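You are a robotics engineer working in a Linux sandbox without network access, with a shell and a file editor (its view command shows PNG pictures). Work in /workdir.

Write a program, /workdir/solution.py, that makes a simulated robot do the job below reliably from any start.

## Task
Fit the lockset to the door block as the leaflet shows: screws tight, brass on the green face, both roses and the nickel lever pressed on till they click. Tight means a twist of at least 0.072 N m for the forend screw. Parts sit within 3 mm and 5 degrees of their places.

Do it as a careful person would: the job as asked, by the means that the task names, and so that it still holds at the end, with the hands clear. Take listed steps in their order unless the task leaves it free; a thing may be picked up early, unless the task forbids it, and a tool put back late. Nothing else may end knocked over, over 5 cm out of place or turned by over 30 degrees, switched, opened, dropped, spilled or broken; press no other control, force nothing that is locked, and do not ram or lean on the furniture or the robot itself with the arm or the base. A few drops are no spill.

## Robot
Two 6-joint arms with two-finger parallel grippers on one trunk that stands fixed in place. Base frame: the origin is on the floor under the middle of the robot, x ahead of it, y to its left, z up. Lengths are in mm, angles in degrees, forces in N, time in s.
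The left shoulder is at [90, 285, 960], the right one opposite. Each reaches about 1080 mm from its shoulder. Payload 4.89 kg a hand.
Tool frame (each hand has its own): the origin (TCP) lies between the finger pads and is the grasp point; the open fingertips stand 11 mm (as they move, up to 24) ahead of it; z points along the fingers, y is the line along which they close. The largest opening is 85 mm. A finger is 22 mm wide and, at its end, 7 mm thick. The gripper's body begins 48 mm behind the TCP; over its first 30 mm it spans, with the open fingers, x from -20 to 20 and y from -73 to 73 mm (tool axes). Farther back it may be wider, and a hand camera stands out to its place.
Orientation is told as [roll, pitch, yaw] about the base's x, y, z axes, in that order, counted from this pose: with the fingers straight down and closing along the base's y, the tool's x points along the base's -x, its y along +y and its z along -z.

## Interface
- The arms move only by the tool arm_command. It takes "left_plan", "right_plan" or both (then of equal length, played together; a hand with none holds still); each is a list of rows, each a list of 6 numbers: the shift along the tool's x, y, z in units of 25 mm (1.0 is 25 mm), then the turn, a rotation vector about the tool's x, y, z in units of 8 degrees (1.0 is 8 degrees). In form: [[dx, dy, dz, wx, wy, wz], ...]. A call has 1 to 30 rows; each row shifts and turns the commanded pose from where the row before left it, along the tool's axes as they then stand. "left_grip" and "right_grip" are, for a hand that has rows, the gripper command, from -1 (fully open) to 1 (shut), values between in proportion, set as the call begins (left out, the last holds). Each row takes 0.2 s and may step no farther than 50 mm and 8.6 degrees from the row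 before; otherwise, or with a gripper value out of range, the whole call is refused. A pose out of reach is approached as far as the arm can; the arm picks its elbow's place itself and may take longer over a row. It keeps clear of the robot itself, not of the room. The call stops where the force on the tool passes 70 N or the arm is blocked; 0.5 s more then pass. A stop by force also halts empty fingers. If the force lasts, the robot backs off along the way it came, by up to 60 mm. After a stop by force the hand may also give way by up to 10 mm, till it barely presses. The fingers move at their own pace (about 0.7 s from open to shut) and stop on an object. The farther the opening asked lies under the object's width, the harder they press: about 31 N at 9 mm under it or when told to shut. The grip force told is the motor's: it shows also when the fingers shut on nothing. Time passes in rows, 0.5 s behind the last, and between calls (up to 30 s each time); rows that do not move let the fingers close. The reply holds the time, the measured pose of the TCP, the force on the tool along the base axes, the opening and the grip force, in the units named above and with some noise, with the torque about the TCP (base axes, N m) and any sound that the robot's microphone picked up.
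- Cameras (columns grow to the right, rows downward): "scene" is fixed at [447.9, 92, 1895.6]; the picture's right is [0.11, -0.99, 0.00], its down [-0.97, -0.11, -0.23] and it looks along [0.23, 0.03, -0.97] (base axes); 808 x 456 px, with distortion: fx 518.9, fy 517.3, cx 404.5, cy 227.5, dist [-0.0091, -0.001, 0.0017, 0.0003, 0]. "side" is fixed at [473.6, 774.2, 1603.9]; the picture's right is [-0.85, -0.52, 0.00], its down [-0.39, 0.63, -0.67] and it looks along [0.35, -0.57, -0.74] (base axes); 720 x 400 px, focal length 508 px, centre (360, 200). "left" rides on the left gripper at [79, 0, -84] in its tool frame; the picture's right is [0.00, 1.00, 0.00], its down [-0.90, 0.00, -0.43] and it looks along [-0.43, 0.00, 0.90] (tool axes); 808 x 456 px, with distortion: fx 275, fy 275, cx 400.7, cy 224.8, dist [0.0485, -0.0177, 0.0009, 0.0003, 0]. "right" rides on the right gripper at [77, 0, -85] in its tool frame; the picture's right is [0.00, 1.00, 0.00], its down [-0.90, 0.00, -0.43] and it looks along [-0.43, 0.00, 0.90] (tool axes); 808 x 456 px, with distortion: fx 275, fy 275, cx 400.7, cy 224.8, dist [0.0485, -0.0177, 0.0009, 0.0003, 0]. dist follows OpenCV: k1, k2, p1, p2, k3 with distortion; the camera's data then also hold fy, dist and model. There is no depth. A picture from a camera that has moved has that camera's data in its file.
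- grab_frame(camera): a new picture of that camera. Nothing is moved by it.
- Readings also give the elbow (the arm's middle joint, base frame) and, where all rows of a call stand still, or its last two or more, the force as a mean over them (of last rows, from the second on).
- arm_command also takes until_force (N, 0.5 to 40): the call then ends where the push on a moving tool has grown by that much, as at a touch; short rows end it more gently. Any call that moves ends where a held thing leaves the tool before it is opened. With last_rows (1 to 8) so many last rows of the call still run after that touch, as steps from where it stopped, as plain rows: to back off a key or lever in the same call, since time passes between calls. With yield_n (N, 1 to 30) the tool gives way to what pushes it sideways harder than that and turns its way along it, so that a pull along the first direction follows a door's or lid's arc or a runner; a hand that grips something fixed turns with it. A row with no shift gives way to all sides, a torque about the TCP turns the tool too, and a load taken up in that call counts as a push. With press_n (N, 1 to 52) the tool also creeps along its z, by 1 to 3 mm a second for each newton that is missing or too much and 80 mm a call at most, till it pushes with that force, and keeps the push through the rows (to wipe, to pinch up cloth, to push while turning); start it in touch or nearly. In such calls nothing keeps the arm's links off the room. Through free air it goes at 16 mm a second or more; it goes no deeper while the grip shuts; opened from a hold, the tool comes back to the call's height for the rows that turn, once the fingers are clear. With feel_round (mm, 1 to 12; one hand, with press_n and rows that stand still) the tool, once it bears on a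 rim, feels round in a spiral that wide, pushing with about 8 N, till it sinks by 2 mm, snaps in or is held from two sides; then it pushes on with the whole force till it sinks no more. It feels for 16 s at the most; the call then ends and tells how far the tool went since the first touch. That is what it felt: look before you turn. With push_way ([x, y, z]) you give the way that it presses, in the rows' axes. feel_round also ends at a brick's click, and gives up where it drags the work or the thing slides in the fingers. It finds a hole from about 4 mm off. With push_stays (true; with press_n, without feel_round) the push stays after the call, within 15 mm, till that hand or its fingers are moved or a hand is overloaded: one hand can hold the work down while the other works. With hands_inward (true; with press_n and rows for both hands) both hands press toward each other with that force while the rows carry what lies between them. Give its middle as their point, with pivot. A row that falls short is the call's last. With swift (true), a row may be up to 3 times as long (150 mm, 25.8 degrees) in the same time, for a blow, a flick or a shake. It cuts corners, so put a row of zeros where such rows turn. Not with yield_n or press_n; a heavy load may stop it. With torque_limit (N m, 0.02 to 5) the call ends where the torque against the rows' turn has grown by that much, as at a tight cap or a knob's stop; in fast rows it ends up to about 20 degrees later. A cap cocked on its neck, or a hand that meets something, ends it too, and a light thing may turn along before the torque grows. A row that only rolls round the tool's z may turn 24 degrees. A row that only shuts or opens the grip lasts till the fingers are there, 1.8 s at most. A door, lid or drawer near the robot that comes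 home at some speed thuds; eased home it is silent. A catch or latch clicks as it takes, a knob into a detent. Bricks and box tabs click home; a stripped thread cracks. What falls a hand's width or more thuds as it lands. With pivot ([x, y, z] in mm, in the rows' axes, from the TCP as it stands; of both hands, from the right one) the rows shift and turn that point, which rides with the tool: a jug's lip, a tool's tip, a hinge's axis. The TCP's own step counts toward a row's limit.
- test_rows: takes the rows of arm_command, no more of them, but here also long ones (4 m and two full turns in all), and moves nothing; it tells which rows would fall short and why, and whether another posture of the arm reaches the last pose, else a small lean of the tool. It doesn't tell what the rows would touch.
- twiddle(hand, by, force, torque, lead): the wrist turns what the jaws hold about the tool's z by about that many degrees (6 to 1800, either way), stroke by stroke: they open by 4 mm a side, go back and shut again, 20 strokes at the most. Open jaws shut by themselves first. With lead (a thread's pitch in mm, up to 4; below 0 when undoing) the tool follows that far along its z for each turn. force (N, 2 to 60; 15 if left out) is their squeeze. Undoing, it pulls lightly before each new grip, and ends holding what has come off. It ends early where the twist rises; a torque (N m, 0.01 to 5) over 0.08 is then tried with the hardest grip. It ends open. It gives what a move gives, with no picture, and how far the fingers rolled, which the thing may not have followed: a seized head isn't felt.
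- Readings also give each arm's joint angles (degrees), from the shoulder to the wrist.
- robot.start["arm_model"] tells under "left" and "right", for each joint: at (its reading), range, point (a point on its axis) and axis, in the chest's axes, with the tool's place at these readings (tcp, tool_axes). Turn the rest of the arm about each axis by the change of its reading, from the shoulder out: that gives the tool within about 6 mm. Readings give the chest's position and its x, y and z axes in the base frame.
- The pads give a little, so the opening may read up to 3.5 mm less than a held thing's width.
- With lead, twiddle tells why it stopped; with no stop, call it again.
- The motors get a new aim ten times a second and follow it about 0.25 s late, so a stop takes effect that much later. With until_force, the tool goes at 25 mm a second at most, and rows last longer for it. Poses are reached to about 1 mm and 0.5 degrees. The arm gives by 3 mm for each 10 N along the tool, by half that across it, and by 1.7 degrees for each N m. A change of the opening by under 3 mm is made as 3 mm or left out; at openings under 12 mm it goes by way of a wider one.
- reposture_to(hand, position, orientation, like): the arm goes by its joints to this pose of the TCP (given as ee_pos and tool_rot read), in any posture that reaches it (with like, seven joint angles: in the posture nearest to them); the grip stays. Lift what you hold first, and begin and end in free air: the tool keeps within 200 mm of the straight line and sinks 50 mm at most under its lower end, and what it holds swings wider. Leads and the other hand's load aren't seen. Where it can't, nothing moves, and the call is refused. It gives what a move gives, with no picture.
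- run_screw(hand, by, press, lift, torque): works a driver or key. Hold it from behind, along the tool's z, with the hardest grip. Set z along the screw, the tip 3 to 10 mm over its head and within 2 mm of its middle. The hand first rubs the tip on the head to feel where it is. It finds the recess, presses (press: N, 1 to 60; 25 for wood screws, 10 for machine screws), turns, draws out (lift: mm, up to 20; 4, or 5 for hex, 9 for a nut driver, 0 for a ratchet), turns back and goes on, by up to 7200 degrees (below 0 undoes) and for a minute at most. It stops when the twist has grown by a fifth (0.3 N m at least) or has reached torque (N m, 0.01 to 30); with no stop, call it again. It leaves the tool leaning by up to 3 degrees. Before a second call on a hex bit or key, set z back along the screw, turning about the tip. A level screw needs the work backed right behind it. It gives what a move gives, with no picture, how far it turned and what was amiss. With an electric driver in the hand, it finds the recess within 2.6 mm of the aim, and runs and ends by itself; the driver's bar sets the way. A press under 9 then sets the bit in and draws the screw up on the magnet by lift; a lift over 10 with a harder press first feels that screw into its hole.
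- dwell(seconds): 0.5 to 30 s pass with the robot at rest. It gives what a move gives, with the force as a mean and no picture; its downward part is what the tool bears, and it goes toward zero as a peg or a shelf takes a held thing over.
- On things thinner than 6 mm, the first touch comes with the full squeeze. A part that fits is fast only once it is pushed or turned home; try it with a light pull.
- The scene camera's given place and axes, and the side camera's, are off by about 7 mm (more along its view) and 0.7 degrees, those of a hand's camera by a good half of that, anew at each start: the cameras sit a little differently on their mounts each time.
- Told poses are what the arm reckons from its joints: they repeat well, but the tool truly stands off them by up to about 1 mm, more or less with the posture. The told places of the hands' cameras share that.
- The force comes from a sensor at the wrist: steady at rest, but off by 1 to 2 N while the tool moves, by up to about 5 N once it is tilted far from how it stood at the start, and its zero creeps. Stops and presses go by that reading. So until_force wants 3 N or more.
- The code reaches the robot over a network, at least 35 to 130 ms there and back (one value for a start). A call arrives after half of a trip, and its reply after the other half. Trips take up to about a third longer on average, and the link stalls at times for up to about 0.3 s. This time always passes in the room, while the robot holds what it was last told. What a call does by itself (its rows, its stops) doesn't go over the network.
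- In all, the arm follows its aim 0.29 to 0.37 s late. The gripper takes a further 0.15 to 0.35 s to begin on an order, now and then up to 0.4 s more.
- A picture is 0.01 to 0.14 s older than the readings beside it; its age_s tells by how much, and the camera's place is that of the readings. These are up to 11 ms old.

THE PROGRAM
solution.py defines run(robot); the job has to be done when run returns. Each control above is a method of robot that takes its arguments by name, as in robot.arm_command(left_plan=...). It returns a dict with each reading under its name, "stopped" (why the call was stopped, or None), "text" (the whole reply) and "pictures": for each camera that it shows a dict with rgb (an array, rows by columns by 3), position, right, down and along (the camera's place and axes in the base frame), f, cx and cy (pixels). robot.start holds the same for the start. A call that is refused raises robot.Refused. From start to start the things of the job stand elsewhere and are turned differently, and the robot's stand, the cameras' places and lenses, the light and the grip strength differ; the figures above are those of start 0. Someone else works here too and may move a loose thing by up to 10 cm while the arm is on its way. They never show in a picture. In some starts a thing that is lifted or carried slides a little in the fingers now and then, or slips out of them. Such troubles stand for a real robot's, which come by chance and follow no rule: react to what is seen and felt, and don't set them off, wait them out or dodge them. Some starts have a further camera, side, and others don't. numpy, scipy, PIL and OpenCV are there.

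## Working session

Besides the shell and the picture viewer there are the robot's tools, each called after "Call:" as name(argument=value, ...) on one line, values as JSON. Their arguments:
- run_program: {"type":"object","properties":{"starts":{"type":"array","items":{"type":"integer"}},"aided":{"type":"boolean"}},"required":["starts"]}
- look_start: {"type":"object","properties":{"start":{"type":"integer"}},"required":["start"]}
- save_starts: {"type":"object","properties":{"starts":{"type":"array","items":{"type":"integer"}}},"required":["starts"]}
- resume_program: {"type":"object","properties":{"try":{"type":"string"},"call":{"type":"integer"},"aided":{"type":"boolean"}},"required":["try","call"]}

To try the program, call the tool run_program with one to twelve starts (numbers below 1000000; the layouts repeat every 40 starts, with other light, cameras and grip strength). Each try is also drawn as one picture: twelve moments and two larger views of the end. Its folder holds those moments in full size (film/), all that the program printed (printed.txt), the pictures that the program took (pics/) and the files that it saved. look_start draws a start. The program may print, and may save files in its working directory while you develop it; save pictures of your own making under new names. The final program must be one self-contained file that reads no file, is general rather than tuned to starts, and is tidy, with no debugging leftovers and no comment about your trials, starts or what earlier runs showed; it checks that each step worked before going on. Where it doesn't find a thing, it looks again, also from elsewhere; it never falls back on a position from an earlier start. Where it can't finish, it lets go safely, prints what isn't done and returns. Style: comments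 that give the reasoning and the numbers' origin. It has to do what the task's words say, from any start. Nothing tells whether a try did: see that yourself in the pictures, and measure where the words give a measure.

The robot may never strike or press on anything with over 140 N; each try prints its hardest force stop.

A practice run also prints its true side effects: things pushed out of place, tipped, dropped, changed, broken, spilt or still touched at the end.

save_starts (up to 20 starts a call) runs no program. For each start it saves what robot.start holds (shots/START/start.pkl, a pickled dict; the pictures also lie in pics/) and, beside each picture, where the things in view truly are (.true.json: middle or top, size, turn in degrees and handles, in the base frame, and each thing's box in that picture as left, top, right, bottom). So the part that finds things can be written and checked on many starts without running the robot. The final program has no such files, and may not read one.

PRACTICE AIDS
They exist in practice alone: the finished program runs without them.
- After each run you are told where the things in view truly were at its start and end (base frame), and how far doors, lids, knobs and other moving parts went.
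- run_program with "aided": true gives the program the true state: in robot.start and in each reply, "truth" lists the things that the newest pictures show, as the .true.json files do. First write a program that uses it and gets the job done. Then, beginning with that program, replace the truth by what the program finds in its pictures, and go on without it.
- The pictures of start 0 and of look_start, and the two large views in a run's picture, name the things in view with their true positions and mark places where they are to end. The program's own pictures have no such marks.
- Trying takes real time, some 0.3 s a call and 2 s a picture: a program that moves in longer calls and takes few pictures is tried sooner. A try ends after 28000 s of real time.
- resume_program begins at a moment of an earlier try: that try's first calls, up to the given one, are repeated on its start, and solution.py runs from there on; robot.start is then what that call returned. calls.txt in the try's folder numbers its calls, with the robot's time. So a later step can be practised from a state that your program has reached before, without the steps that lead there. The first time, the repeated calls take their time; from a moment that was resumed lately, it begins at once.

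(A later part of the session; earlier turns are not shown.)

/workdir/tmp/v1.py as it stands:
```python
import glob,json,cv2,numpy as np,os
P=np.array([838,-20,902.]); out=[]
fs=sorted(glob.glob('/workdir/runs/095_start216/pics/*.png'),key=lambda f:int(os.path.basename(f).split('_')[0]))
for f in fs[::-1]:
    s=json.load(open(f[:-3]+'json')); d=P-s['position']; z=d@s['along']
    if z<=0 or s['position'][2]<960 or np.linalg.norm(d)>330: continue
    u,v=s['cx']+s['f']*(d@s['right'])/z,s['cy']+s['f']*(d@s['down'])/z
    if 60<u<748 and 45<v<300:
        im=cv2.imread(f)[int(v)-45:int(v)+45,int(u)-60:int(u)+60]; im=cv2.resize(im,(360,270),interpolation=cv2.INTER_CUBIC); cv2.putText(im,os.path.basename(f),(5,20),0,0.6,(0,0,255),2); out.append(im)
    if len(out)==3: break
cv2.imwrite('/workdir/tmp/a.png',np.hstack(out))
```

Call:
run_program(starts=[230,231,232,233,234,235,236,237,238,239], aided=false)

```text
start 230: the program ran to its end; ended at 1911 s after 864 calls; force stops 0; side effects: none; picture: runs/097_start230/film.png
truly, at the start (base frame, mm): mortise lock middle [863.0, 357.0, 780.0], turned -60.0 degrees; brass lever middle [651.0, 424.0, 729.0], turned 2.0 degrees; thumbturn cylinder middle [636.0, -200.0, 757.0], turned -85.0 degrees; forend screw middle [857.0, 8.0, 723.0], turned -114.0 degrees; forend screw middle [749.0, 270.0, 723.0], turned 161.0 degrees; brass rose middle [812.0, 511.0, 725.0], turned -48.0 degrees; nickel rose middle [606.0, 59.0, 725.0], turned -90.0 degrees; nickel lever middle [741.0, -201.0, 729.0], turned -59.0 degrees
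truly, at the end (base frame, mm): mortise lock middle [770.0, 130.0, 869.0], turned -90.0 degrees; brass lever middle [800.0, 147.0, 797.0], turned -90.0 degrees; thumbturn cylinder middle [743.0, 117.0, 842.0], turned 90.0 degrees; forend screw middle [838.0, 130.0, 892.0], turned 108.0 degrees; forend screw middle [702.0, 130.0, 892.0], turned 161.0 degrees; brass rose middle [800.0, 157.0, 843.0], turned 0.0 degrees; nickel rose middle [800.0, 103.0, 843.0], turned 180.0 degrees; nickel lever middle [801.0, 69.0, 797.0], turned -59.0 degrees
truly, parts that move: way bar (green end pushed in: it drives in; red: o slides from -5 (shut) to 5 (open) mm: 5 at the start, 5 to 5 on the way, 5 at the end; electric cross screwdriver shaft turns from 0 (shut) to 360 (open) degrees: -0 at the start, -0 to -0 on the way, -0 at the end
The lockset is fitted.

start 231: the program ran to its end; ended at 1972 s after 909 calls; force stops 0; side effects: none; picture: runs/097_start231/film.png
truly, at the start (base frame, mm): mortise lock middle [798.0, 317.0, 780.0], turned -77.0 degrees; brass lever middle [627.0, 387.0, 729.0], turned -7.0 degrees; thumbturn cylinder middle [710.0, -2.0, 757.0], turned 108.0 degrees; forend screw middle [904.0, -5.0, 723.0], turned -49.0 degrees; forend screw middle [605.0, -311.0, 723.0], turned -138.0 degrees; brass rose middle [792.0, 495.0, 725.0], turned 91.0 degrees; nickel rose middle [777.0, -87.0, 725.0], turned 156.0 degrees; nickel lever middle [683.0, -245.0, 729.0], turned -91.0 degrees; drilled block middle [630.0, -50.0, 729.0], turned -90.0 degrees; electric cross screwdriver middle [914.0, -96.0, 879.0], turned -70.0 degrees
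truly, at the end (base frame, mm): mortise lock middle [720.0, 130.0, 869.0], turned -90.0 degrees; brass lever middle [750.0, 147.0, 797.0], turned -89.0 degrees; thumbturn cylinder middle [693.0, 117.0, 842.0], turned 90.0 degrees; forend screw middle [788.0, 130.0, 892.0], turned -129.0 degrees; forend screw middle [652.0, 130.0, 892.0], turned 161.0 degrees; brass rose middle [750.0, 157.0, 843.0], turned -180.0 degrees; nickel rose middle [750.0, 103.0, 843.0], turned 0.0 degrees; nickel lever middle [750.0, 69.0, 797.0], turned -138.0 degrees
truly, parts that move: way bar (green end pushed in: it drives in; red: o slides from -5 (shut) to 5 (open) mm: 5 at the start, 5 to 5 on the way, 5 at the end; electric cross screwdriver shaft turns from 0 (shut) to 360 (open) degrees: -0 at the start, -0 to -0 on the way, -0 at the end
The lockset is fitted.

start 232: the program ran to its end; ended at 1945 s after 901 calls; force stops 1, the hardest at 70 N; side effects: none; picture: runs/097_start232/film.png
truly, at the start (base frame, mm): mortise lock middle [789.0, 466.0, 780.0], turned -95.0 degrees; brass lever middle [646.0, 637.0, 729.0], turned 14.0 degrees; thumbturn cylinder middle [887.0, 246.0, 757.0], turned 172.0 degrees; forend screw middle [558.0, 357.0, 723.0], turned -120.0 degrees; forend screw middle [750.0, 32.0, 723.0], turned -145.0 degrees; brass rose middle [827.0, 672.0, 725.0], turned -105.0 degrees; nickel rose middle [892.0, 374.0, 725.0], turned -139.0 degrees; nickel lever middle [770.0, -76.0, 729.0], turned -109.0 degrees; drilled block middle [630.0, 150.0, 729.0], turned -90.0 degrees; cross screwdriver middle [915.0, -27.0, 821.0], turned -117.0 degrees
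truly, at the end (base frame, mm): mortise lock middle [720.0, 330.0, 869.0], turned -90.0 degrees; brass lever middle [750.0, 347.0, 797.0], turned -92.0 degrees; thumbturn cylinder middle [694.0, 317.0, 842.0], turned -90.0 degrees; forend screw middle [788.0, 330.0, 892.0], turned 26.0 degrees; forend screw middle [652.0, 330.0, 892.0], turned -158.0 degrees; brass rose middle [750.0, 357.0, 843.0], turned 0.0 degrees; nickel rose middle [750.0, 303.0, 843.0], turned 180.0 degrees; nickel lever middle [751.0, 269.0, 797.0], turned -3.0 degrees
truly, parts that move: way bar (green end pushed in: it drives in; red: o slides from -5 (shut) to 5 (open) mm: 5 at the start, 5 to 5 on the way, 5 at the end; electric cross screwdriver shaft turns from 0 (shut) to 360 (open) degrees: -0 at the start, -0 to -0 on the way, -0 at the end
The lockset is fitted.

start 233: the program ran to its end; ended at 2056 s after 907 calls; force stops 0; side effects: none; picture: runs/097_start233/film.png
truly, at the start (base frame, mm): mortise lock middle [779.0, 154.0, 780.0], turned -102.0 degrees; brass lever middle [694.0, 335.0, 729.0], turned -21.0 degrees; thumbturn cylinder middle [593.0, -346.0, 757.0], turned 160.0 degrees; forend screw middle [860.0, -50.0, 723.0], turned 180.0 degrees; forend screw middle [741.0, -84.0, 723.0], turned -80.0 degrees; brass rose middle [848.0, 313.0, 725.0], turned 142.0 degrees; nickel rose middle [835.0, -134.0, 725.0], turned 64.0 degrees; nickel lever middle [691.0, -367.0, 729.0], turned -75.0 degrees; electric cross screwdriver middle [831.0, -300.0, 879.0], turned -70.0 degrees; way bar (green end pushed in: it drives in; red: o middle [827.0, -301.0, 828.0], slid to 5.0 (shut -5.0, open 5.0); cross screwdriver middle [860.0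, -378.0, 821.0], turned -70.0 degrees; electric cross screwdriver shaft middle [832.0, -299.0, 775.0], turned to -0.0 degrees (shut 0.0, open 360.0); tool block middle [846.0, -339.0, 755.0], turned -70.0 degrees; drilled block middle [680.0, -150.0, 729.0], turned -90.0 degrees
truly, at the end (base frame, mm): mortise lock middle [770.0, 30.0, 869.0], turned -90.0 degrees; brass lever middle [800.0, 47.0, 797.0], turned -111.0 degrees; thumbturn cylinder middle [743.0, 17.0, 842.0], turned 90.0 degrees; forend screw middle [702.0, 30.0, 892.0], turned 143.0 degrees; forend screw middle [838.0, 30.0, 892.0], turned 35.0 degrees; brass rose middle [800.0, 57.0, 843.0], turned 180.0 degrees; nickel rose middle [800.0, 3.0, 843.0], turned 0.0 degrees; nickel lever middle [799.0, -31.0, 797.0], turned -151.0 degrees
truly, parts that move: way bar (green end pushed in: it drives in; red: o slides from -5 (shut) to 5 (open) mm: 5 at the start, 5 to 5 on the way, 5 at the end; electric cross screwdriver shaft turns from 0 (shut) to 360 (open) degrees: -0 at the start, -0 to -0 on the way, -0 at the end
Trouble: the right hand got no proper hold of the far forend screw.
Trouble: the nickel rose has slipped out of the right hand.
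The lockset is fitted.

start 234: the program ran to its end; ended at 1933 s after 872 calls; force stops 0; side effects: none; picture: runs/097_start234/film.png
truly, at the start (base frame, mm): mortise lock middle [988.0, 148.0, 780.0], turned -168.0 degrees; brass lever middle [858.0, 255.0, 729.0], turned -47.0 degrees; thumbturn cylinder middle [751.0, 33.0, 757.0], turned -27.0 degrees; forend screw middle [812.0, -56.0, 723.0], turned -99.0 degrees; forend screw middle [773.0, -41.0, 723.0], turned -43.0 degrees; brass rose middle [1107.0, 273.0, 725.0], turned 78.0 degrees; nickel rose middle [645.0, -77.0, 725.0], turned 33.0 degrees; nickel lever middle [457.0, -103.0, 729.0], turned -98.0 degrees; cross screwdriver middle [680.0, -245.0, 821.0], turned -147.0 degrees; electric cross screwdriver middle [750.0, -198.0, 879.0], turned -147.0 degrees; way bar (green end pushed in: it drives in; red: o middle [747.0, -194.0, 828.0], slid to 5.0 (shut -5.0, open 5.0); tool block middle [715.0, -222.0, 755.0], turned -147.0 degrees; electric cross screwdriver shaft middle [750.0, -198.0, 775.0], turned to -0.0 degrees (shut 0.0, open 360.0)
truly, at the end (base frame, mm): mortise lock middle [813.0, 78.0, 869.0], turned -135.0 degrees; brass lever middle [846.0, 69.0, 797.0], turned -140.0 degrees; thumbturn cylinder middle [785.0, 87.0, 842.0], turned 45.0 degrees; forend screw middle [765.0, 126.0, 892.0], turned 149.0 degrees; forend screw middle [861.0, 30.0, 892.0], turned 154.0 degrees; brass rose middle [854.0, 76.0, 843.0], turned 135.0 degrees; nickel rose middle [815.0, 37.0, 843.0], turned -45.0 degrees; nickel lever middle [791.0, 14.0, 797.0], turned -52.0 degrees; cross screwdriver middle [680.0, -245.0, 821.0], turned -147.0 degrees
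truly, parts that move: way bar (green end pushed in: it drives in; red: o slides from -5 (shut) to 5 (open) mm: 5 at the start, 5 to 5 on the way, 5 at the end; electric cross screwdriver shaft turns from 0 (shut) to 360 (open) degrees: -0 at the start, -0 to -0 on the way, -0 at the end
The lockset is fitted.

start 235: the program ran to its end; ended at 1846 s after 820 calls; force stops 0; side effects: none; picture: runs/097_start235/film.png
truly, at the start (base frame, mm): mortise lock middle [981.0, 191.0, 780.0], turned -136.0 degrees; brass lever middle [939.0, 371.0, 729.0], turned -44.0 degrees; thumbturn cylinder middle [446.0, -111.0, 757.0], turned -53.0 degrees; forend screw middle [697.0, 25.0, 723.0], turned 21.0 degrees; forend screw middle [864.0, 5.0, 723.0], turned 148.0 degrees; brass rose middle [1105.0, 238.0, 725.0], turned -124.0 degrees; nickel rose middle [673.0, 226.0, 725.0], turned 112.0 degrees; nickel lever middle [578.0, -69.0, 729.0], turned -138.0 degrees; cross screwdriver middle [705.0, -110.0, 821.0], turned -162.0 degrees; electric cross screwdriver middle [784.0, -83.0, 879.0], turned -162.0 degrees; way bar (green end pushed in: it drives in; red: o middle [783.0, -79.0, 828.0], slid to 5.0 (shut -5.0, open 5.0)
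truly, at the end (base frame, mm): mortise lock middle [813.0, 149.0, 869.0], turned -135.0 degrees; brass lever middle [846.0, 140.0, 797.0], turned -137.0 degrees; thumbturn cylinder middle [785.0, 158.0, 842.0], turned 47.0 degrees; forend screw middle [765.0, 197.0, 892.0], turned 109.0 degrees; forend screw middle [861.0, 100.0, 892.0], turned -12.0 degrees; brass rose middle [854.0, 147.0, 843.0], turned -45.0 degrees; nickel rose middle [815.0, 108.0, 843.0], turned 135.0 degrees; nickel lever middle [791.0, 85.0, 797.0], turned -124.0 degrees
truly, parts that move: way bar (green end pushed in: it drives in; red: o slides from -5 (shut) to 5 (open) mm: 5 at the start, 5 to 5 on the way, 5 at the end; electric cross screwdriver shaft turns from 0 (shut) to 360 (open) degrees: -0 at the start, -0 to -0 on the way, -0 at the end
The lockset is fitted.

start 236: the program ran to its end; ended at 2186 s after 962 calls; force stops 0; side effects: none; picture: runs/097_start236/film.png
truly, at the start (base frame, mm): mortise lock middle [852.0, 155.0, 780.0], turned -92.0 degrees; brass lever middle [644.0, 231.0, 729.0], turned 2.0 degrees; thumbturn cylinder middle [623.0, -37.0, 757.0], turned 108.0 degrees; forend screw middle [790.0, -176.0, 723.0], turned -40.0 degrees; forend screw middle [626.0, 90.0, 723.0], turned -137.0 degrees; brass rose middle [766.0, 254.0, 725.0], turned 79.0 degrees; nickel rose middle [724.0, 84.0, 725.0], turned -9.0 degrees; nickel lever middle [657.0, -411.0, 729.0], turned -71.0 degrees; drilled block middle [680.0, -200.0, 729.0], turned -90.0 degrees; slotted block middle [852.0, 155.0, 742.0], turned -92.0 degrees; electric cross screwdriver middle [884.0, -313.0, 879.0], turned -116.0 degrees
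truly, at the end (base frame, mm): mortise lock middle [770.0, -20.0, 869.0], turned -90.0 degrees; brass lever middle [801.0, -3.0, 797.0], turned -87.0 degrees; thumbturn cylinder middle [743.0, -33.0, 842.0], turned -90.0 degrees; forend screw middle [838.0, -20.0, 892.0], turned 22.0 degrees; forend screw middle [702.0, -20.0, 892.0], turned 155.0 degrees; brass rose middle [800.0, 7.0, 843.0], turned -180.0 degrees; nickel rose middle [800.0, -47.0, 843.0], turned 0.0 degrees; nickel lever middle [801.0, -81.0, 797.0], turned -173.0 degrees
truly, parts that move: way bar (green end pushed in: it drives in; red: o slides from -5 (shut) to 5 (open) mm: 5 at the start, 5 to 5 on the way, 5 at the end; electric cross screwdriver shaft turns from 0 (shut) to 360 (open) degrees: -0 at the start, -0 to -0 on the way, -0 at the end
The lockset is fitted.

start 237: the program ran to its end; ended at 1915 s after 880 calls; force stops 0; side effects: none; picture: runs/097_start237/film.png
truly, at the start (base frame, mm): mortise lock middle [767.0, 255.0, 780.0], turned -106.0 degrees; brass lever middle [606.0, 429.0, 729.0], turned -11.0 degrees; thumbturn cylinder middle [638.0, -317.0, 757.0], turned -134.0 degrees; forend screw middle [638.0, -182.0, 723.0], turned -13.0 degrees; forend screw middle [702.0, 20.0, 723.0], turned -159.0 degrees; brass rose middle [755.0, 485.0, 725.0], turned -108.0 degrees; nickel rose middle [609.0, 252.0, 725.0], turned -65.0 degrees; nickel lever middle [726.0, -283.0, 729.0], turned -112.0 degrees; electric cross screwdriver middle [880.0, -148.0, 879.0], turned -90.0 degrees; cross screwdriver middle [882.0, -232.0, 821.0], turned -90.0 degrees; drilled block middle [630.0, -50.0, 729.0], turned -90.0 degrees; way bar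 (green end pushed in: it drives in; red: o middle [875.0, -148.0, 828.0], slid to 5.0 (shut -5.0, open 5.0)
truly, at the end (base frame, mm): mortise lock middle [720.0, 130.0, 869.0], turned -90.0 degrees; brass lever middle [750.0, 147.0, 797.0], turned -92.0 degrees; thumbturn cylinder middle [692.0, 117.0, 842.0], turned -90.0 degrees; forend screw middle [788.0, 130.0, 892.0], turned -153.0 degrees; forend screw middle [652.0, 130.0, 892.0], turned 165.0 degrees; brass rose middle [750.0, 157.0, 843.0], turned 0.0 degrees; nickel rose middle [750.0, 103.0, 843.0], turned 180.0 degrees; nickel lever middle [749.0, 69.0, 797.0], turned -174.0 degrees
truly, parts that move: way bar (green end pushed in: it drives in; red: o slides from -5 (shut) to 5 (open) mm: 5 at the start, 5 to 5 on the way, 5 at the end; electric cross screwdriver shaft turns from 0 (shut) to 360 (open) degrees: -0 at the start, -0 to -0 on the way, -0 at the end
The lockset is fitted.

start 238: the program ran to its end; ended at 1877 s after 866 calls; force stops 0; side effects: none; picture: runs/097_start238/film.png
truly, at the start (base frame, mm): mortise lock middle [841.0, 322.0, 780.0], turned -101.0 degrees; brass lever middle [674.0, 368.0, 729.0], turned -14.0 degrees; thumbturn cylinder middle [618.0, 30.0, 757.0], turned -90.0 degrees; forend screw middle [619.0, 144.0, 723.0], turned -60.0 degrees; forend screw middle [617.0, 242.0, 723.0], turned 164.0 degrees; brass rose middle [829.0, 439.0, 725.0], turned 29.0 degrees; nickel rose middle [725.0, -232.0, 725.0], turned -70.0 degrees; nickel lever middle [643.0, -248.0, 729.0], turned -92.0 degrees; slotted block middle [841.0, 322.0, 742.0], turned -101.0 degrees; drilled block middle [680.0, -50.0, 729.0], turned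 -90.0 degrees
truly, at the end (base frame, mm): mortise lock middle [770.0, 130.0, 869.0], turned -90.0 degrees; brass lever middle [800.0, 147.0, 797.0], turned -96.0 degrees; thumbturn cylinder middle [744.0, 117.0, 842.0], turned -90.0 degrees; forend screw middle [838.0, 130.0, 892.0], turned -168.0 degrees; forend screw middle [702.0, 130.0, 892.0], turned 113.0 degrees; brass rose middle [800.0, 157.0, 843.0], turned 0.0 degrees; nickel rose middle [800.0, 103.0, 843.0], turned 180.0 degrees; nickel lever middle [801.0, 69.0, 797.0], turned -5.0 degrees
truly, parts that move: way bar (green end pushed in: it drives in; red: o slides from -5 (shut) to 5 (open) mm: 5 at the start, 5 to 5 on the way, 5 at the end; electric cross screwdriver shaft turns from 0 (shut) to 360 (open) degrees: -0 at the start, -0 to -0 on the way, -0 at the end
The lockset is fitted.

start 239: the program ran to its end; ended at 1818 s after 839 calls; force stops 0; side effects: none; picture: runs/097_start239/film.png
truly, at the start (base frame, mm): mortise lock middle [816.0, 172.0, 780.0], turned -127.0 degrees; brass lever middle [634.0, 217.0, 729.0], turned -10.0 degrees; thumbturn cylinder middle [857.0, -168.0, 757.0], turned -171.0 degrees; forend screw middle [919.0, -57.0, 723.0], turned -11.0 degrees; forend screw middle [723.0, -247.0, 723.0], turned 131.0 degrees; brass rose middle [757.0, 306.0, 725.0], turned -166.0 degrees; nickel rose middle [537.0, -259.0, 725.0], turned 104.0 degrees; nickel lever middle [656.0, -356.0, 729.0], turned -125.0 degrees; electric cross screwdriver middle [891.0, -290.0, 879.0], turned -72.0 degrees; drilled block middle [630.0, -200.0, 729.0], turned -90.0 degrees
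truly, at the end (base frame, mm): mortise lock middle [720.0, -20.0, 869.0], turned -90.0 degrees; brass lever middle [750.0, -3.0, 797.0], turned -94.0 degrees; thumbturn cylinder middle [693.0, -33.0, 842.0], turned -90.0 degrees; forend screw middle [788.0, -20.0, 892.0], turned -161.0 degrees; forend screw middle [652.0, -20.0, 892.0], turned 147.0 degrees; brass rose middle [750.0, 7.0, 843.0], turned 180.0 degrees; nickel rose middle [750.0, -47.0, 843.0], turned 0.0 degrees; nickel lever middle [751.0, -81.0, 797.0], turned -5.0 degrees
truly, parts that move: way bar (green end pushed in: it drives in; red: o slides from -5 (shut) to 5 (open) mm: 5 at the start, 5 to 5 on the way, 5 at the end; electric cross screwdriver shaft turns from 0 (shut) to 360 (open) degrees: -0 at the start, -0 to -0 on the way, -0 at the end
The lockset is fitted.
```

```bash
cd /workdir; cmp solution.py clean_v3.py && cmp solution.py runs/097_start239/solution.py && echo "solution.py is the tested file"; cat runs/09[567]_start*/printed.txt | sort | uniq -c; ls runs | tail -2
```

```text
solution.py is the tested file
     30 The lockset is fitted.
      2 Trouble: the brass rose has slipped out of the left hand.
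      1 Trouble: the fingers do not get down round the screw's head.
      1 Trouble: the mortise lock has slipped out of the left hand.
      2 Trouble: the nickel lever has slipped out of the left hand.
      1 Trouble: the nickel lever has slipped out of the right hand.
      2 Trouble: the nickel rose has slipped out of the right hand.
      1 Trouble: the right hand got no proper hold of the far forend screw.
      1 Trouble: the thumbturn cylinder has slipped out of the right hand.
      1 Trouble: there is no free way for the left hand.
097_start238
097_start239
```

Call:
run_program(starts=[240,241,242,243,244,245,246,247,248,249], aided=false)

```text
start 240: the program ran to its end; ended at 1873 s after 845 calls; force stops 0; side effects: none; picture: runs/098_start240/film.png
truly, at the start (base frame, mm): mortise lock middle [842.0, 338.0, 780.0], turned -79.0 degrees; brass lever middle [664.0, 379.0, 729.0], turned 12.0 degrees; thumbturn cylinder middle [620.0, 72.0, 757.0], turned 157.0 degrees; forend screw middle [749.0, -122.0, 723.0], turned -146.0 degrees; forend screw middle [746.0, 236.0, 723.0], turned 109.0 degrees; brass rose middle [661.0, 219.0, 725.0], turned -175.0 degrees; nickel rose middle [882.0, 12.0, 725.0], turned 80.0 degrees; nickel lever middle [690.0, -228.0, 729.0], turned -52.0 degrees; slotted block middle [842.0, 338.0, 742.0], turned -79.0 degrees
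truly, at the end (base frame, mm): mortise lock middle [770.0, 130.0, 869.0], turned -90.0 degrees; brass lever middle [800.0, 147.0, 797.0], turned -90.0 degrees; thumbturn cylinder middle [744.0, 117.0, 842.0], turned -90.0 degrees; forend screw middle [838.0, 130.0, 892.0], turned -167.0 degrees; forend screw middle [702.0, 130.0, 892.0], turned 123.0 degrees; brass rose middle [800.0, 157.0, 843.0], turned 0.0 degrees; nickel rose middle [800.0, 103.0, 843.0], turned 0.0 degrees; nickel lever middle [800.0, 69.0, 797.0], turned -110.0 degrees
truly, parts that move: way bar (green end pushed in: it drives in; red: o slides from -5 (shut) to 5 (open) mm: 5 at the start, 5 to 5 on the way, 5 at the end; electric cross screwdriver shaft turns from 0 (shut) to 360 (open) degrees: -0 at the start, -0 to -0 on the way, -0 at the end
The lockset is fitted.

start 241: the program ran to its end; ended at 1865 s after 888 calls; force stops 0; side effects: none; picture: runs/098_start241/film.png
truly, at the start (base frame, mm): mortise lock middle [855.0, 77.0, 780.0], turned -82.0 degrees; brass lever middle [650.0, 178.0, 729.0], turned 5.0 degrees; thumbturn cylinder middle [753.0, -203.0, 757.0], turned -39.0 degrees; forend screw middle [789.0, -388.0, 723.0], turned -135.0 degrees; forend screw middle [729.0, -18.0, 723.0], turned -159.0 degrees; brass rose middle [929.0, -69.0, 725.0], turned 1.0 degrees; nickel rose middle [589.0, -145.0, 725.0], turned -114.0 degrees; nickel lever middle [690.0, -525.0, 729.0], turned -116.0 degrees; drilled block middle [680.0, -300.0, 729.0], turned -90.0 degrees; electric cross screwdriver middle [964.0, -339.0, 879.0], turned -73.0 degrees
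truly, at the end (base frame, mm): mortise lock middle [770.0, -120.0, 869.0], turned -90.0 degrees; brass lever middle [800.0, -103.0, 797.0], turned -118.0 degrees; thumbturn cylinder middle [743.0, -133.0, 842.0], turned -90.0 degrees; forend screw middle [702.0, -120.0, 892.0], turned -57.0 degrees; forend screw middle [838.0, -120.0, 892.0], turned 64.0 degrees; brass rose middle [800.0, -93.0, 843.0], turned -180.0 degrees; nickel rose middle [800.0, -147.0, 843.0], turned -180.0 degrees; nickel lever middle [802.0, -181.0, 797.0], turned -1.0 degrees
truly, parts that move: way bar (green end pushed in: it drives in; red: o slides from -5 (shut) to 5 (open) mm: 5 at the start, 5 to 5 on the way, 5 at the end; electric cross screwdriver shaft turns from 0 (shut) to 360 (open) degrees: -0 at the start, -0 to -0 on the way, -0 at the end
Trouble: the near forend screw has slipped out of the right hand.
The lockset is fitted.

start 242: the program ran to its end; ended at 2044 s after 934 calls; force stops 0; side effects: none; picture: runs/098_start242/film.png
truly, at the start (base frame, mm): mortise lock middle [861.0, 215.0, 780.0], turned -92.0 degrees; brass lever middle [705.0, 365.0, 729.0], turned 0.0 degrees; thumbturn cylinder middle [756.0, -111.0, 757.0], turned -23.0 degrees; forend screw middle [650.0, 191.0, 723.0], turned 75.0 degrees; forend screw middle [683.0, 184.0, 723.0], turned 150.0 degrees; brass rose middle [930.0, 421.0, 725.0], turned -124.0 degrees; nickel rose middle [617.0, 23.0, 725.0], turned -92.0 degrees; nickel lever middle [672.0, -291.0, 729.0], turned -80.0 degrees; electric cross screwdriver middle [844.0, -244.0, 879.0], turned -103.0 degrees; drilled block middle [680.0, -100.0, 729.0], turned -90.0 degrees; way bar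 (green end pushed in: it drives in; red: o middle [840.0, -243.0, 828.0], slid to 5.0 (shut -5.0, open 5.0); cross screwdriver middle [826.0, -326.0, 821.0], turned -103.0 degrees; electric cross screwdriver shaft middle [845.0, -244.0, 775.0], turned to -0.0 degrees (shut 0.0, open 360.0)
truly, at the end (base frame, mm): mortise lock middle [770.0, 80.0, 869.0], turned -90.0 degrees; brass lever middle [800.0, 97.0, 797.0], turned -93.0 degrees; thumbturn cylinder middle [743.0, 67.0, 842.0], turned 90.0 degrees; forend screw middle [838.0, 80.0, 892.0], turned -137.0 degrees; forend screw middle [702.0, 80.0, 892.0], turned 119.0 degrees; brass rose middle [800.0, 107.0, 843.0], turned 0.0 degrees; nickel rose middle [800.0, 53.0, 843.0], turned 180.0 degrees; nickel lever middle [800.0, 19.0, 797.0], turned -6.0 degrees
truly, parts that move: way bar (green end pushed in: it drives in; red: o slides from -5 (shut) to 5 (open) mm: 5 at the start, 5 to 5 on the way, 5 at the end; electric cross screwdriver shaft turns from 0 (shut) to 360 (open) degrees: -0 at the start, -0 to -0 on the way, -0 at the end
Trouble: the near forend screw is not so held that it can be put home.
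The lockset is fitted.

start 243: the program ran to its end; ended at 1898 s after 842 calls; force stops 0; side effects: none; picture: runs/098_start243/film.png
truly, at the start (base frame, mm): mortise lock middle [798.0, 259.0, 780.0], turned -79.0 degrees; brass lever middle [632.0, 318.0, 729.0], turned -9.0 degrees; thumbturn cylinder middle [764.0, -264.0, 757.0], turned -57.0 degrees; forend screw middle [770.0, -77.0, 723.0], turned -139.0 degrees; forend screw middle [883.0, -86.0, 723.0], turned -48.0 degrees; brass rose middle [804.0, 383.0, 725.0], turned 177.0 degrees; nickel rose middle [817.0, 119.0, 725.0], turned -117.0 degrees; nickel lever middle [580.0, -350.0, 729.0], turned -105.0 degrees; drilled block middle [630.0, -150.0, 729.0], turned -90.0 degrees; slotted block middle [798.0, 259.0, 742.0], turned -79.0 degrees
truly, at the end (base frame, mm): mortise lock middle [720.0, 30.0, 869.0], turned -90.0 degrees; brass lever middle [750.0, 47.0, 797.0], turned -90.0 degrees; thumbturn cylinder middle [693.0, 17.0, 842.0], turned 90.0 degrees; forend screw middle [652.0, 30.0, 892.0], turned 31.0 degrees; forend screw middle [788.0, 30.0, 892.0], turned -161.0 degrees; brass rose middle [750.0, 57.0, 843.0], turned 180.0 degrees; nickel rose middle [750.0, 3.0, 843.0], turned 0.0 degrees; nickel lever middle [749.0, -31.0, 797.0], turned -29.0 degrees
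truly, parts that move: way bar (green end pushed in: it drives in; red: o slides from -5 (shut) to 5 (open) mm: 5 at the start, 5 to 5 on the way, 5 at the end; electric cross screwdriver shaft turns from 0 (shut) to 360 (open) degrees: -0 at the start, -0 to -0 on the way, -0 at the end
The lockset is fitted.

start 244: the program ran to its end; ended at 2006 s after 866 calls; force stops 0; side effects: none; picture: runs/098_start244/film.png
truly, at the start (base frame, mm): mortise lock middle [866.0, 225.0, 780.0], turned -91.0 degrees; brass lever middle [731.0, 344.0, 729.0], turned 1.0 degrees; thumbturn cylinder middle [769.0, -13.0, 757.0], turned -140.0 degrees; forend screw middle [621.0, 19.0, 723.0], turned -110.0 degrees; forend screw middle [678.0, 180.0, 723.0], turned -161.0 degrees; brass rose middle [889.0, 355.0, 725.0], turned -175.0 degrees; nickel rose middle [601.0, -161.0, 725.0], turned 112.0 degrees; nickel lever middle [771.0, -196.0, 729.0], turned -113.0 degrees; drilled block middle [680.0, -100.0, 729.0], turned -90.0 degrees
truly, at the end (base frame, mm): mortise lock middle [770.0, 80.0, 869.0], turned -90.0 degrees; brass lever middle [800.0, 97.0, 797.0], turned -88.0 degrees; thumbturn cylinder middle [743.0, 67.0, 842.0], turned -90.0 degrees; forend screw middle [838.0, 80.0, 892.0], turned -160.0 degrees; forend screw middle [702.0, 80.0, 892.0], turned 122.0 degrees; brass rose middle [800.0, 107.0, 843.0], turned 180.0 degrees; nickel rose middle [800.0, 53.0, 843.0], turned 0.0 degrees; nickel lever middle [800.0, 19.0, 797.0], turned -168.0 degrees
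truly, parts that move: way bar (green end pushed in: it drives in; red: o slides from -5 (shut) to 5 (open) mm: 5 at the start, 5 to 5 on the way, 5 at the end; electric cross screwdriver shaft turns from 0 (shut) to 360 (open) degrees: -0 at the start, -0 to -0 on the way, -0 at the end
The lockset is fitted.

start 245: the program ran to its end; ended at 2004 s after 889 calls; force stops 0; side effects: none; picture: runs/098_start245/film.png
truly, at the start (base frame, mm): mortise lock middle [826.0, 236.0, 780.0], turned -95.0 degrees; brass lever middle [653.0, 345.0, 729.0], turned -2.0 degrees; thumbturn cylinder middle [563.0, -198.0, 757.0], turned -32.0 degrees; forend screw middle [591.0, 120.0, 723.0], turned 139.0 degrees; forend screw middle [741.0, -100.0, 723.0], turned -100.0 degrees; brass rose middle [729.0, 151.0, 725.0], turned -165.0 degrees; nickel rose middle [873.0, 132.0, 725.0], turned 98.0 degrees; nickel lever middle [634.0, -309.0, 729.0], turned -83.0 degrees; electric cross screwdriver middle [870.0, -233.0, 879.0], turned -111.0 degrees; cross screwdriver middle [841.0, -312.0, 821.0], turned -111.0 degrees; way bar (green end pushed in: it drives in; red: o middle [866.0, -232.0, 828.0], slid to 5.0 (shut -5.0, open 5.0); drilled block middle [630.0, -150.0, 729.0], turned -90.0 degrees; electric cross screwdriver shaft middle [871.0, -234.0, 775.0], turned to -0.0 degrees (shut 0.0, open 360.0); tool block middle [856.0, -273.0, 755.0], turned -111.0 degrees
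truly, at the end (base frame, mm): mortise lock middle [720.0, 30.0, 869.0], turned -90.0 degrees; brass lever middle [750.0, 47.0, 797.0], turned -84.0 degrees; thumbturn cylinder middle [693.0, 17.0, 842.0], turned 90.0 degrees; forend screw middle [788.0, 30.0, 892.0], turned -25.0 degrees; forend screw middle [652.0, 30.0, 892.0], turned 172.0 degrees; brass rose middle [750.0, 57.0, 843.0], turned 180.0 degrees; nickel rose middle [750.0, 3.0, 843.0], turned -180.0 degrees; nickel lever middle [749.0, -31.0, 797.0], turned -178.0 degrees
truly, parts that move: way bar (green end pushed in: it drives in; red: o slides from -5 (shut) to 5 (open) mm: 5 at the start, 5 to 5 on the way, 5 at the end; electric cross screwdriver shaft turns from 0 (shut) to 360 (open) degrees: -0 at the start, -0 to -0 on the way, -0 at the end
Trouble: the nickel lever has slipped out of the left hand.
Trouble: the nickel lever has slipped out of the left hand.
Trouble: the nickel lever has slipped out of the left hand.
The lockset is fitted.

start 246: the program ran to its end; ended at 1904 s after 873 calls; force stops 0; side effects: none; picture: runs/098_start246/film.png
truly, at the start (base frame, mm): mortise lock middle [868.0, 177.0, 780.0], turned -94.0 degrees; brass lever middle [718.0, 323.0, 729.0], turned 8.0 degrees; thumbturn cylinder middle [617.0, -44.0, 757.0], turned -143.0 degrees; forend screw middle [624.0, -131.0, 723.0], turned 171.0 degrees; forend screw middle [592.0, -189.0, 723.0], turned 162.0 degrees; brass rose middle [697.0, 190.0, 725.0], turned -75.0 degrees; nickel rose middle [793.0, -148.0, 725.0], turned 167.0 degrees; nickel lever middle [795.0, -359.0, 729.0], turned -78.0 degrees
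truly, at the end (base frame, mm): mortise lock middle [770.0, 30.0, 869.0], turned -90.0 degrees; brass lever middle [800.0, 47.0, 797.0], turned -77.0 degrees; thumbturn cylinder middle [743.0, 17.0, 842.0], turned -90.0 degrees; forend screw middle [702.0, 30.0, 892.0], turned 139.0 degrees; forend screw middle [838.0, 30.0, 892.0], turned -162.0 degrees; brass rose middle [800.0, 57.0, 843.0], turned 0.0 degrees; nickel rose middle [800.0, 3.0, 843.0], turned 0.0 degrees; nickel lever middle [799.0, -31.0, 797.0], turned -179.0 degrees
truly, parts that move: way bar (green end pushed in: it drives in; red: o slides from -5 (shut) to 5 (open) mm: 5 at the start, 5 to 5 on the way, 5 at the end; electric cross screwdriver shaft turns from 0 (shut) to 360 (open) degrees: -0 at the start, -0 to -0 on the way, -0 at the end
The lockset is fitted.

start 247: the program ran to its end; ended at 1864 s after 896 calls; force stops 0; side effects: none; picture: runs/098_start247/film.png
truly, at the start (base frame, mm): mortise lock middle [863.0, 147.0, 780.0], turned -97.0 degrees; brass lever middle [668.0, 289.0, 729.0], turned 11.0 degrees; thumbturn cylinder middle [808.0, -204.0, 757.0], turned -43.0 degrees; forend screw middle [922.0, 41.0, 723.0], turned 150.0 degrees; forend screw middle [669.0, 132.0, 723.0], turned 179.0 degrees; brass rose middle [857.0, 389.0, 725.0], turned -144.0 degrees; nickel rose middle [605.0, -138.0, 725.0], turned -179.0 degrees; nickel lever middle [659.0, -354.0, 729.0], turned -83.0 degrees; drilled block middle [680.0, -150.0, 729.0], turned -90.0 degrees
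truly, at the end (base frame, mm): mortise lock middle [770.0, 30.0, 869.0], turned -90.0 degrees; brass lever middle [800.0, 47.0, 797.0], turned -91.0 degrees; thumbturn cylinder middle [744.0, 17.0, 842.0], turned 90.0 degrees; forend screw middle [838.0, 30.0, 892.0], turned 113.0 degrees; forend screw middle [702.0, 30.0, 892.0], turned 65.0 degrees; brass rose middle [800.0, 57.0, 843.0], turned 180.0 degrees; nickel rose middle [800.0, 3.0, 843.0], turned -180.0 degrees; nickel lever middle [801.0, -31.0, 797.0], turned -13.0 degrees
truly, parts that move: way bar (green end pushed in: it drives in; red: o slides from -5 (shut) to 5 (open) mm: 5 at the start, 5 to 5 on the way, 5 at the end; electric cross screwdriver shaft turns from 0 (shut) to 360 (open) degrees: -0 at the start, -0 to -0 on the way, -0 at the end
The lockset is fitted.

start 248: the program ran to its end; ended at 1764 s after 813 calls; force stops 0; side effects: none; picture: runs/098_start248/film.png
truly, at the start (base frame, mm): mortise lock middle [917.0, 208.0, 780.0], turned -105.0 degrees; brass lever middle [726.0, 224.0, 729.0], turned -30.0 degrees; thumbturn cylinder middle [782.0, -110.0, 757.0], turned -6.0 degrees; forend screw middle [983.0, -86.0, 723.0], turned -53.0 degrees; forend screw middle [771.0, -282.0, 723.0], turned -149.0 degrees; brass rose middle [784.0, 414.0, 725.0], turned 147.0 degrees; nickel rose middle [637.0, -73.0, 725.0], turned -145.0 degrees; nickel lever middle [760.0, -370.0, 729.0], turned -77.0 degrees; electric cross screwdriver middle [863.0, -278.0, 879.0], turned -94.0 degrees; cross screwdriver middle [859.0, -362.0, 821.0], turned -94.0 degrees; way bar (green end pushed in: it drives in; red: o middle [859.0, -278.0, 828.0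], slid to 5.0 (shut -5.0, open 5.0)
truly, at the end (base frame, mm): mortise lock middle [820.0, 30.0, 869.0], turned -90.0 degrees; brass lever middle [850.0, 47.0, 797.0], turned -108.0 degrees; thumbturn cylinder middle [793.0, 17.0, 842.0], turned 90.0 degrees; forend screw middle [752.0, 30.0, 892.0], turned -170.0 degrees; brass rose middle [850.0, 57.0, 843.0], turned 180.0 degrees; nickel rose middle [850.0, 3.0, 843.0], turned -180.0 degrees; nickel lever middle [850.0, -31.0, 797.0], turned -1.0 degrees
truly, parts that move: way bar (green end pushed in: it drives in; red: o slides from -5 (shut) to 5 (open) mm: 5 at the start, 5 to 5 on the way, 5 at the end; electric cross screwdriver shaft turns from 0 (shut) to 360 (open) degrees: -0 at the start, -0 to -0 on the way, -0 at the end
The lockset is fitted.

start 249: the program ran to its end; ended at 1902 s after 901 calls; force stops 0; side effects: none; picture: runs/098_start249/film.png
truly, at the start (base frame, mm): mortise lock middle [845.0, 317.0, 780.0], turned -58.0 degrees; brass lever middle [664.0, 328.0, 729.0], turned 10.0 degrees; thumbturn cylinder middle [631.0, -20.0, 757.0], turned 82.0 degrees; forend screw middle [852.0, 229.0, 723.0], turned 16.0 degrees; forend screw middle [889.0, -99.0, 723.0], turned -78.0 degrees; brass rose middle [681.0, 530.0, 725.0], turned -155.0 degrees; nickel rose middle [864.0, -38.0, 725.0], turned -107.0 degrees; nickel lever middle [663.0, -315.0, 729.0], turned -119.0 degrees; drilled block middle [650.0, -107.0, 729.0], turned -95.0 degrees; electric cross screwdriver middle [904.0, -231.0, 879.0], turned -95.0 degrees
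truly, at the end (base frame, mm): mortise lock middle [770.0, 80.0, 869.0], turned -90.0 degrees; brass lever middle [800.0, 97.0, 797.0], turned -91.0 degrees; thumbturn cylinder middle [743.0, 67.0, 842.0], turned 90.0 degrees; forend screw middle [838.0, 80.0, 892.0], turned 84.0 degrees; forend screw middle [702.0, 80.0, 892.0], turned -132.0 degrees; brass rose middle [800.0, 107.0, 843.0], turned 0.0 degrees; nickel rose middle [800.0, 53.0, 843.0], turned -180.0 degrees; nickel lever middle [801.0, 19.0, 797.0], turned -15.0 degrees
truly, parts that move: way bar (green end pushed in: it drives in; red: o slides from -5 (shut) to 5 (open) mm: 5 at the start, 5 to 5 on the way, 5 at the end; electric cross screwdriver shaft turns from 0 (shut) to 360 (open) degrees: -0 at the start, -0 to -0 on the way, -0 at the end
Trouble: the near forend screw is not so held that it can be put home.
The lockset is fitted.
```

```bash
cd /workdir; sed -e 's/095_start216/098_start248/' -e 's/\[838,-20,902.\]/[888,30,902.]/' tmp/v1.py > tmp/v2.py; python tmp/v2.py; cmp solution.py runs/098_start249/solution.py && echo "solution.py is the tested file"; cat runs/09[5678]_start*/printed.txt | sort | uniq -c; echo "slips: $(cat runs/09[5678]_start*/printed.txt | grep -c slipped) in $(grep -l slipped runs/09[5678]_start*/printed.txt | wc -l) tries"; ls runs/098_start248/pics | tail -1
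```

```text
solution.py is the tested file
     40 The lockset is fitted.
      2 Trouble: the brass rose has slipped out of the left hand.
      1 Trouble: the fingers do not get down round the screw's head.
      1 Trouble: the mortise lock has slipped out of the left hand.
      1 Trouble: the near forend screw has slipped out of the right hand.
      2 Trouble: the near forend screw is not so held that it can be put home.
      5 Trouble: the nickel lever has slipped out of the left hand.
      1 Trouble: the nickel lever has slipped out of the right hand.
      2 Trouble: the nickel rose has slipped out of the right hand.
      1 Trouble: the right hand got no proper hold of the far forend screw.
      1 Trouble: the thumbturn cylinder has slipped out of the right hand.
      1 Trouble: there is no free way for the left hand.
slips: 13 in 9 tries
875_right.png
```

View /workdir/tmp/a.png

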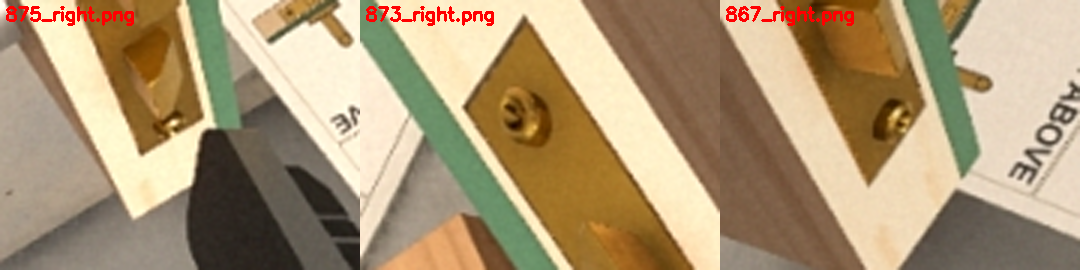

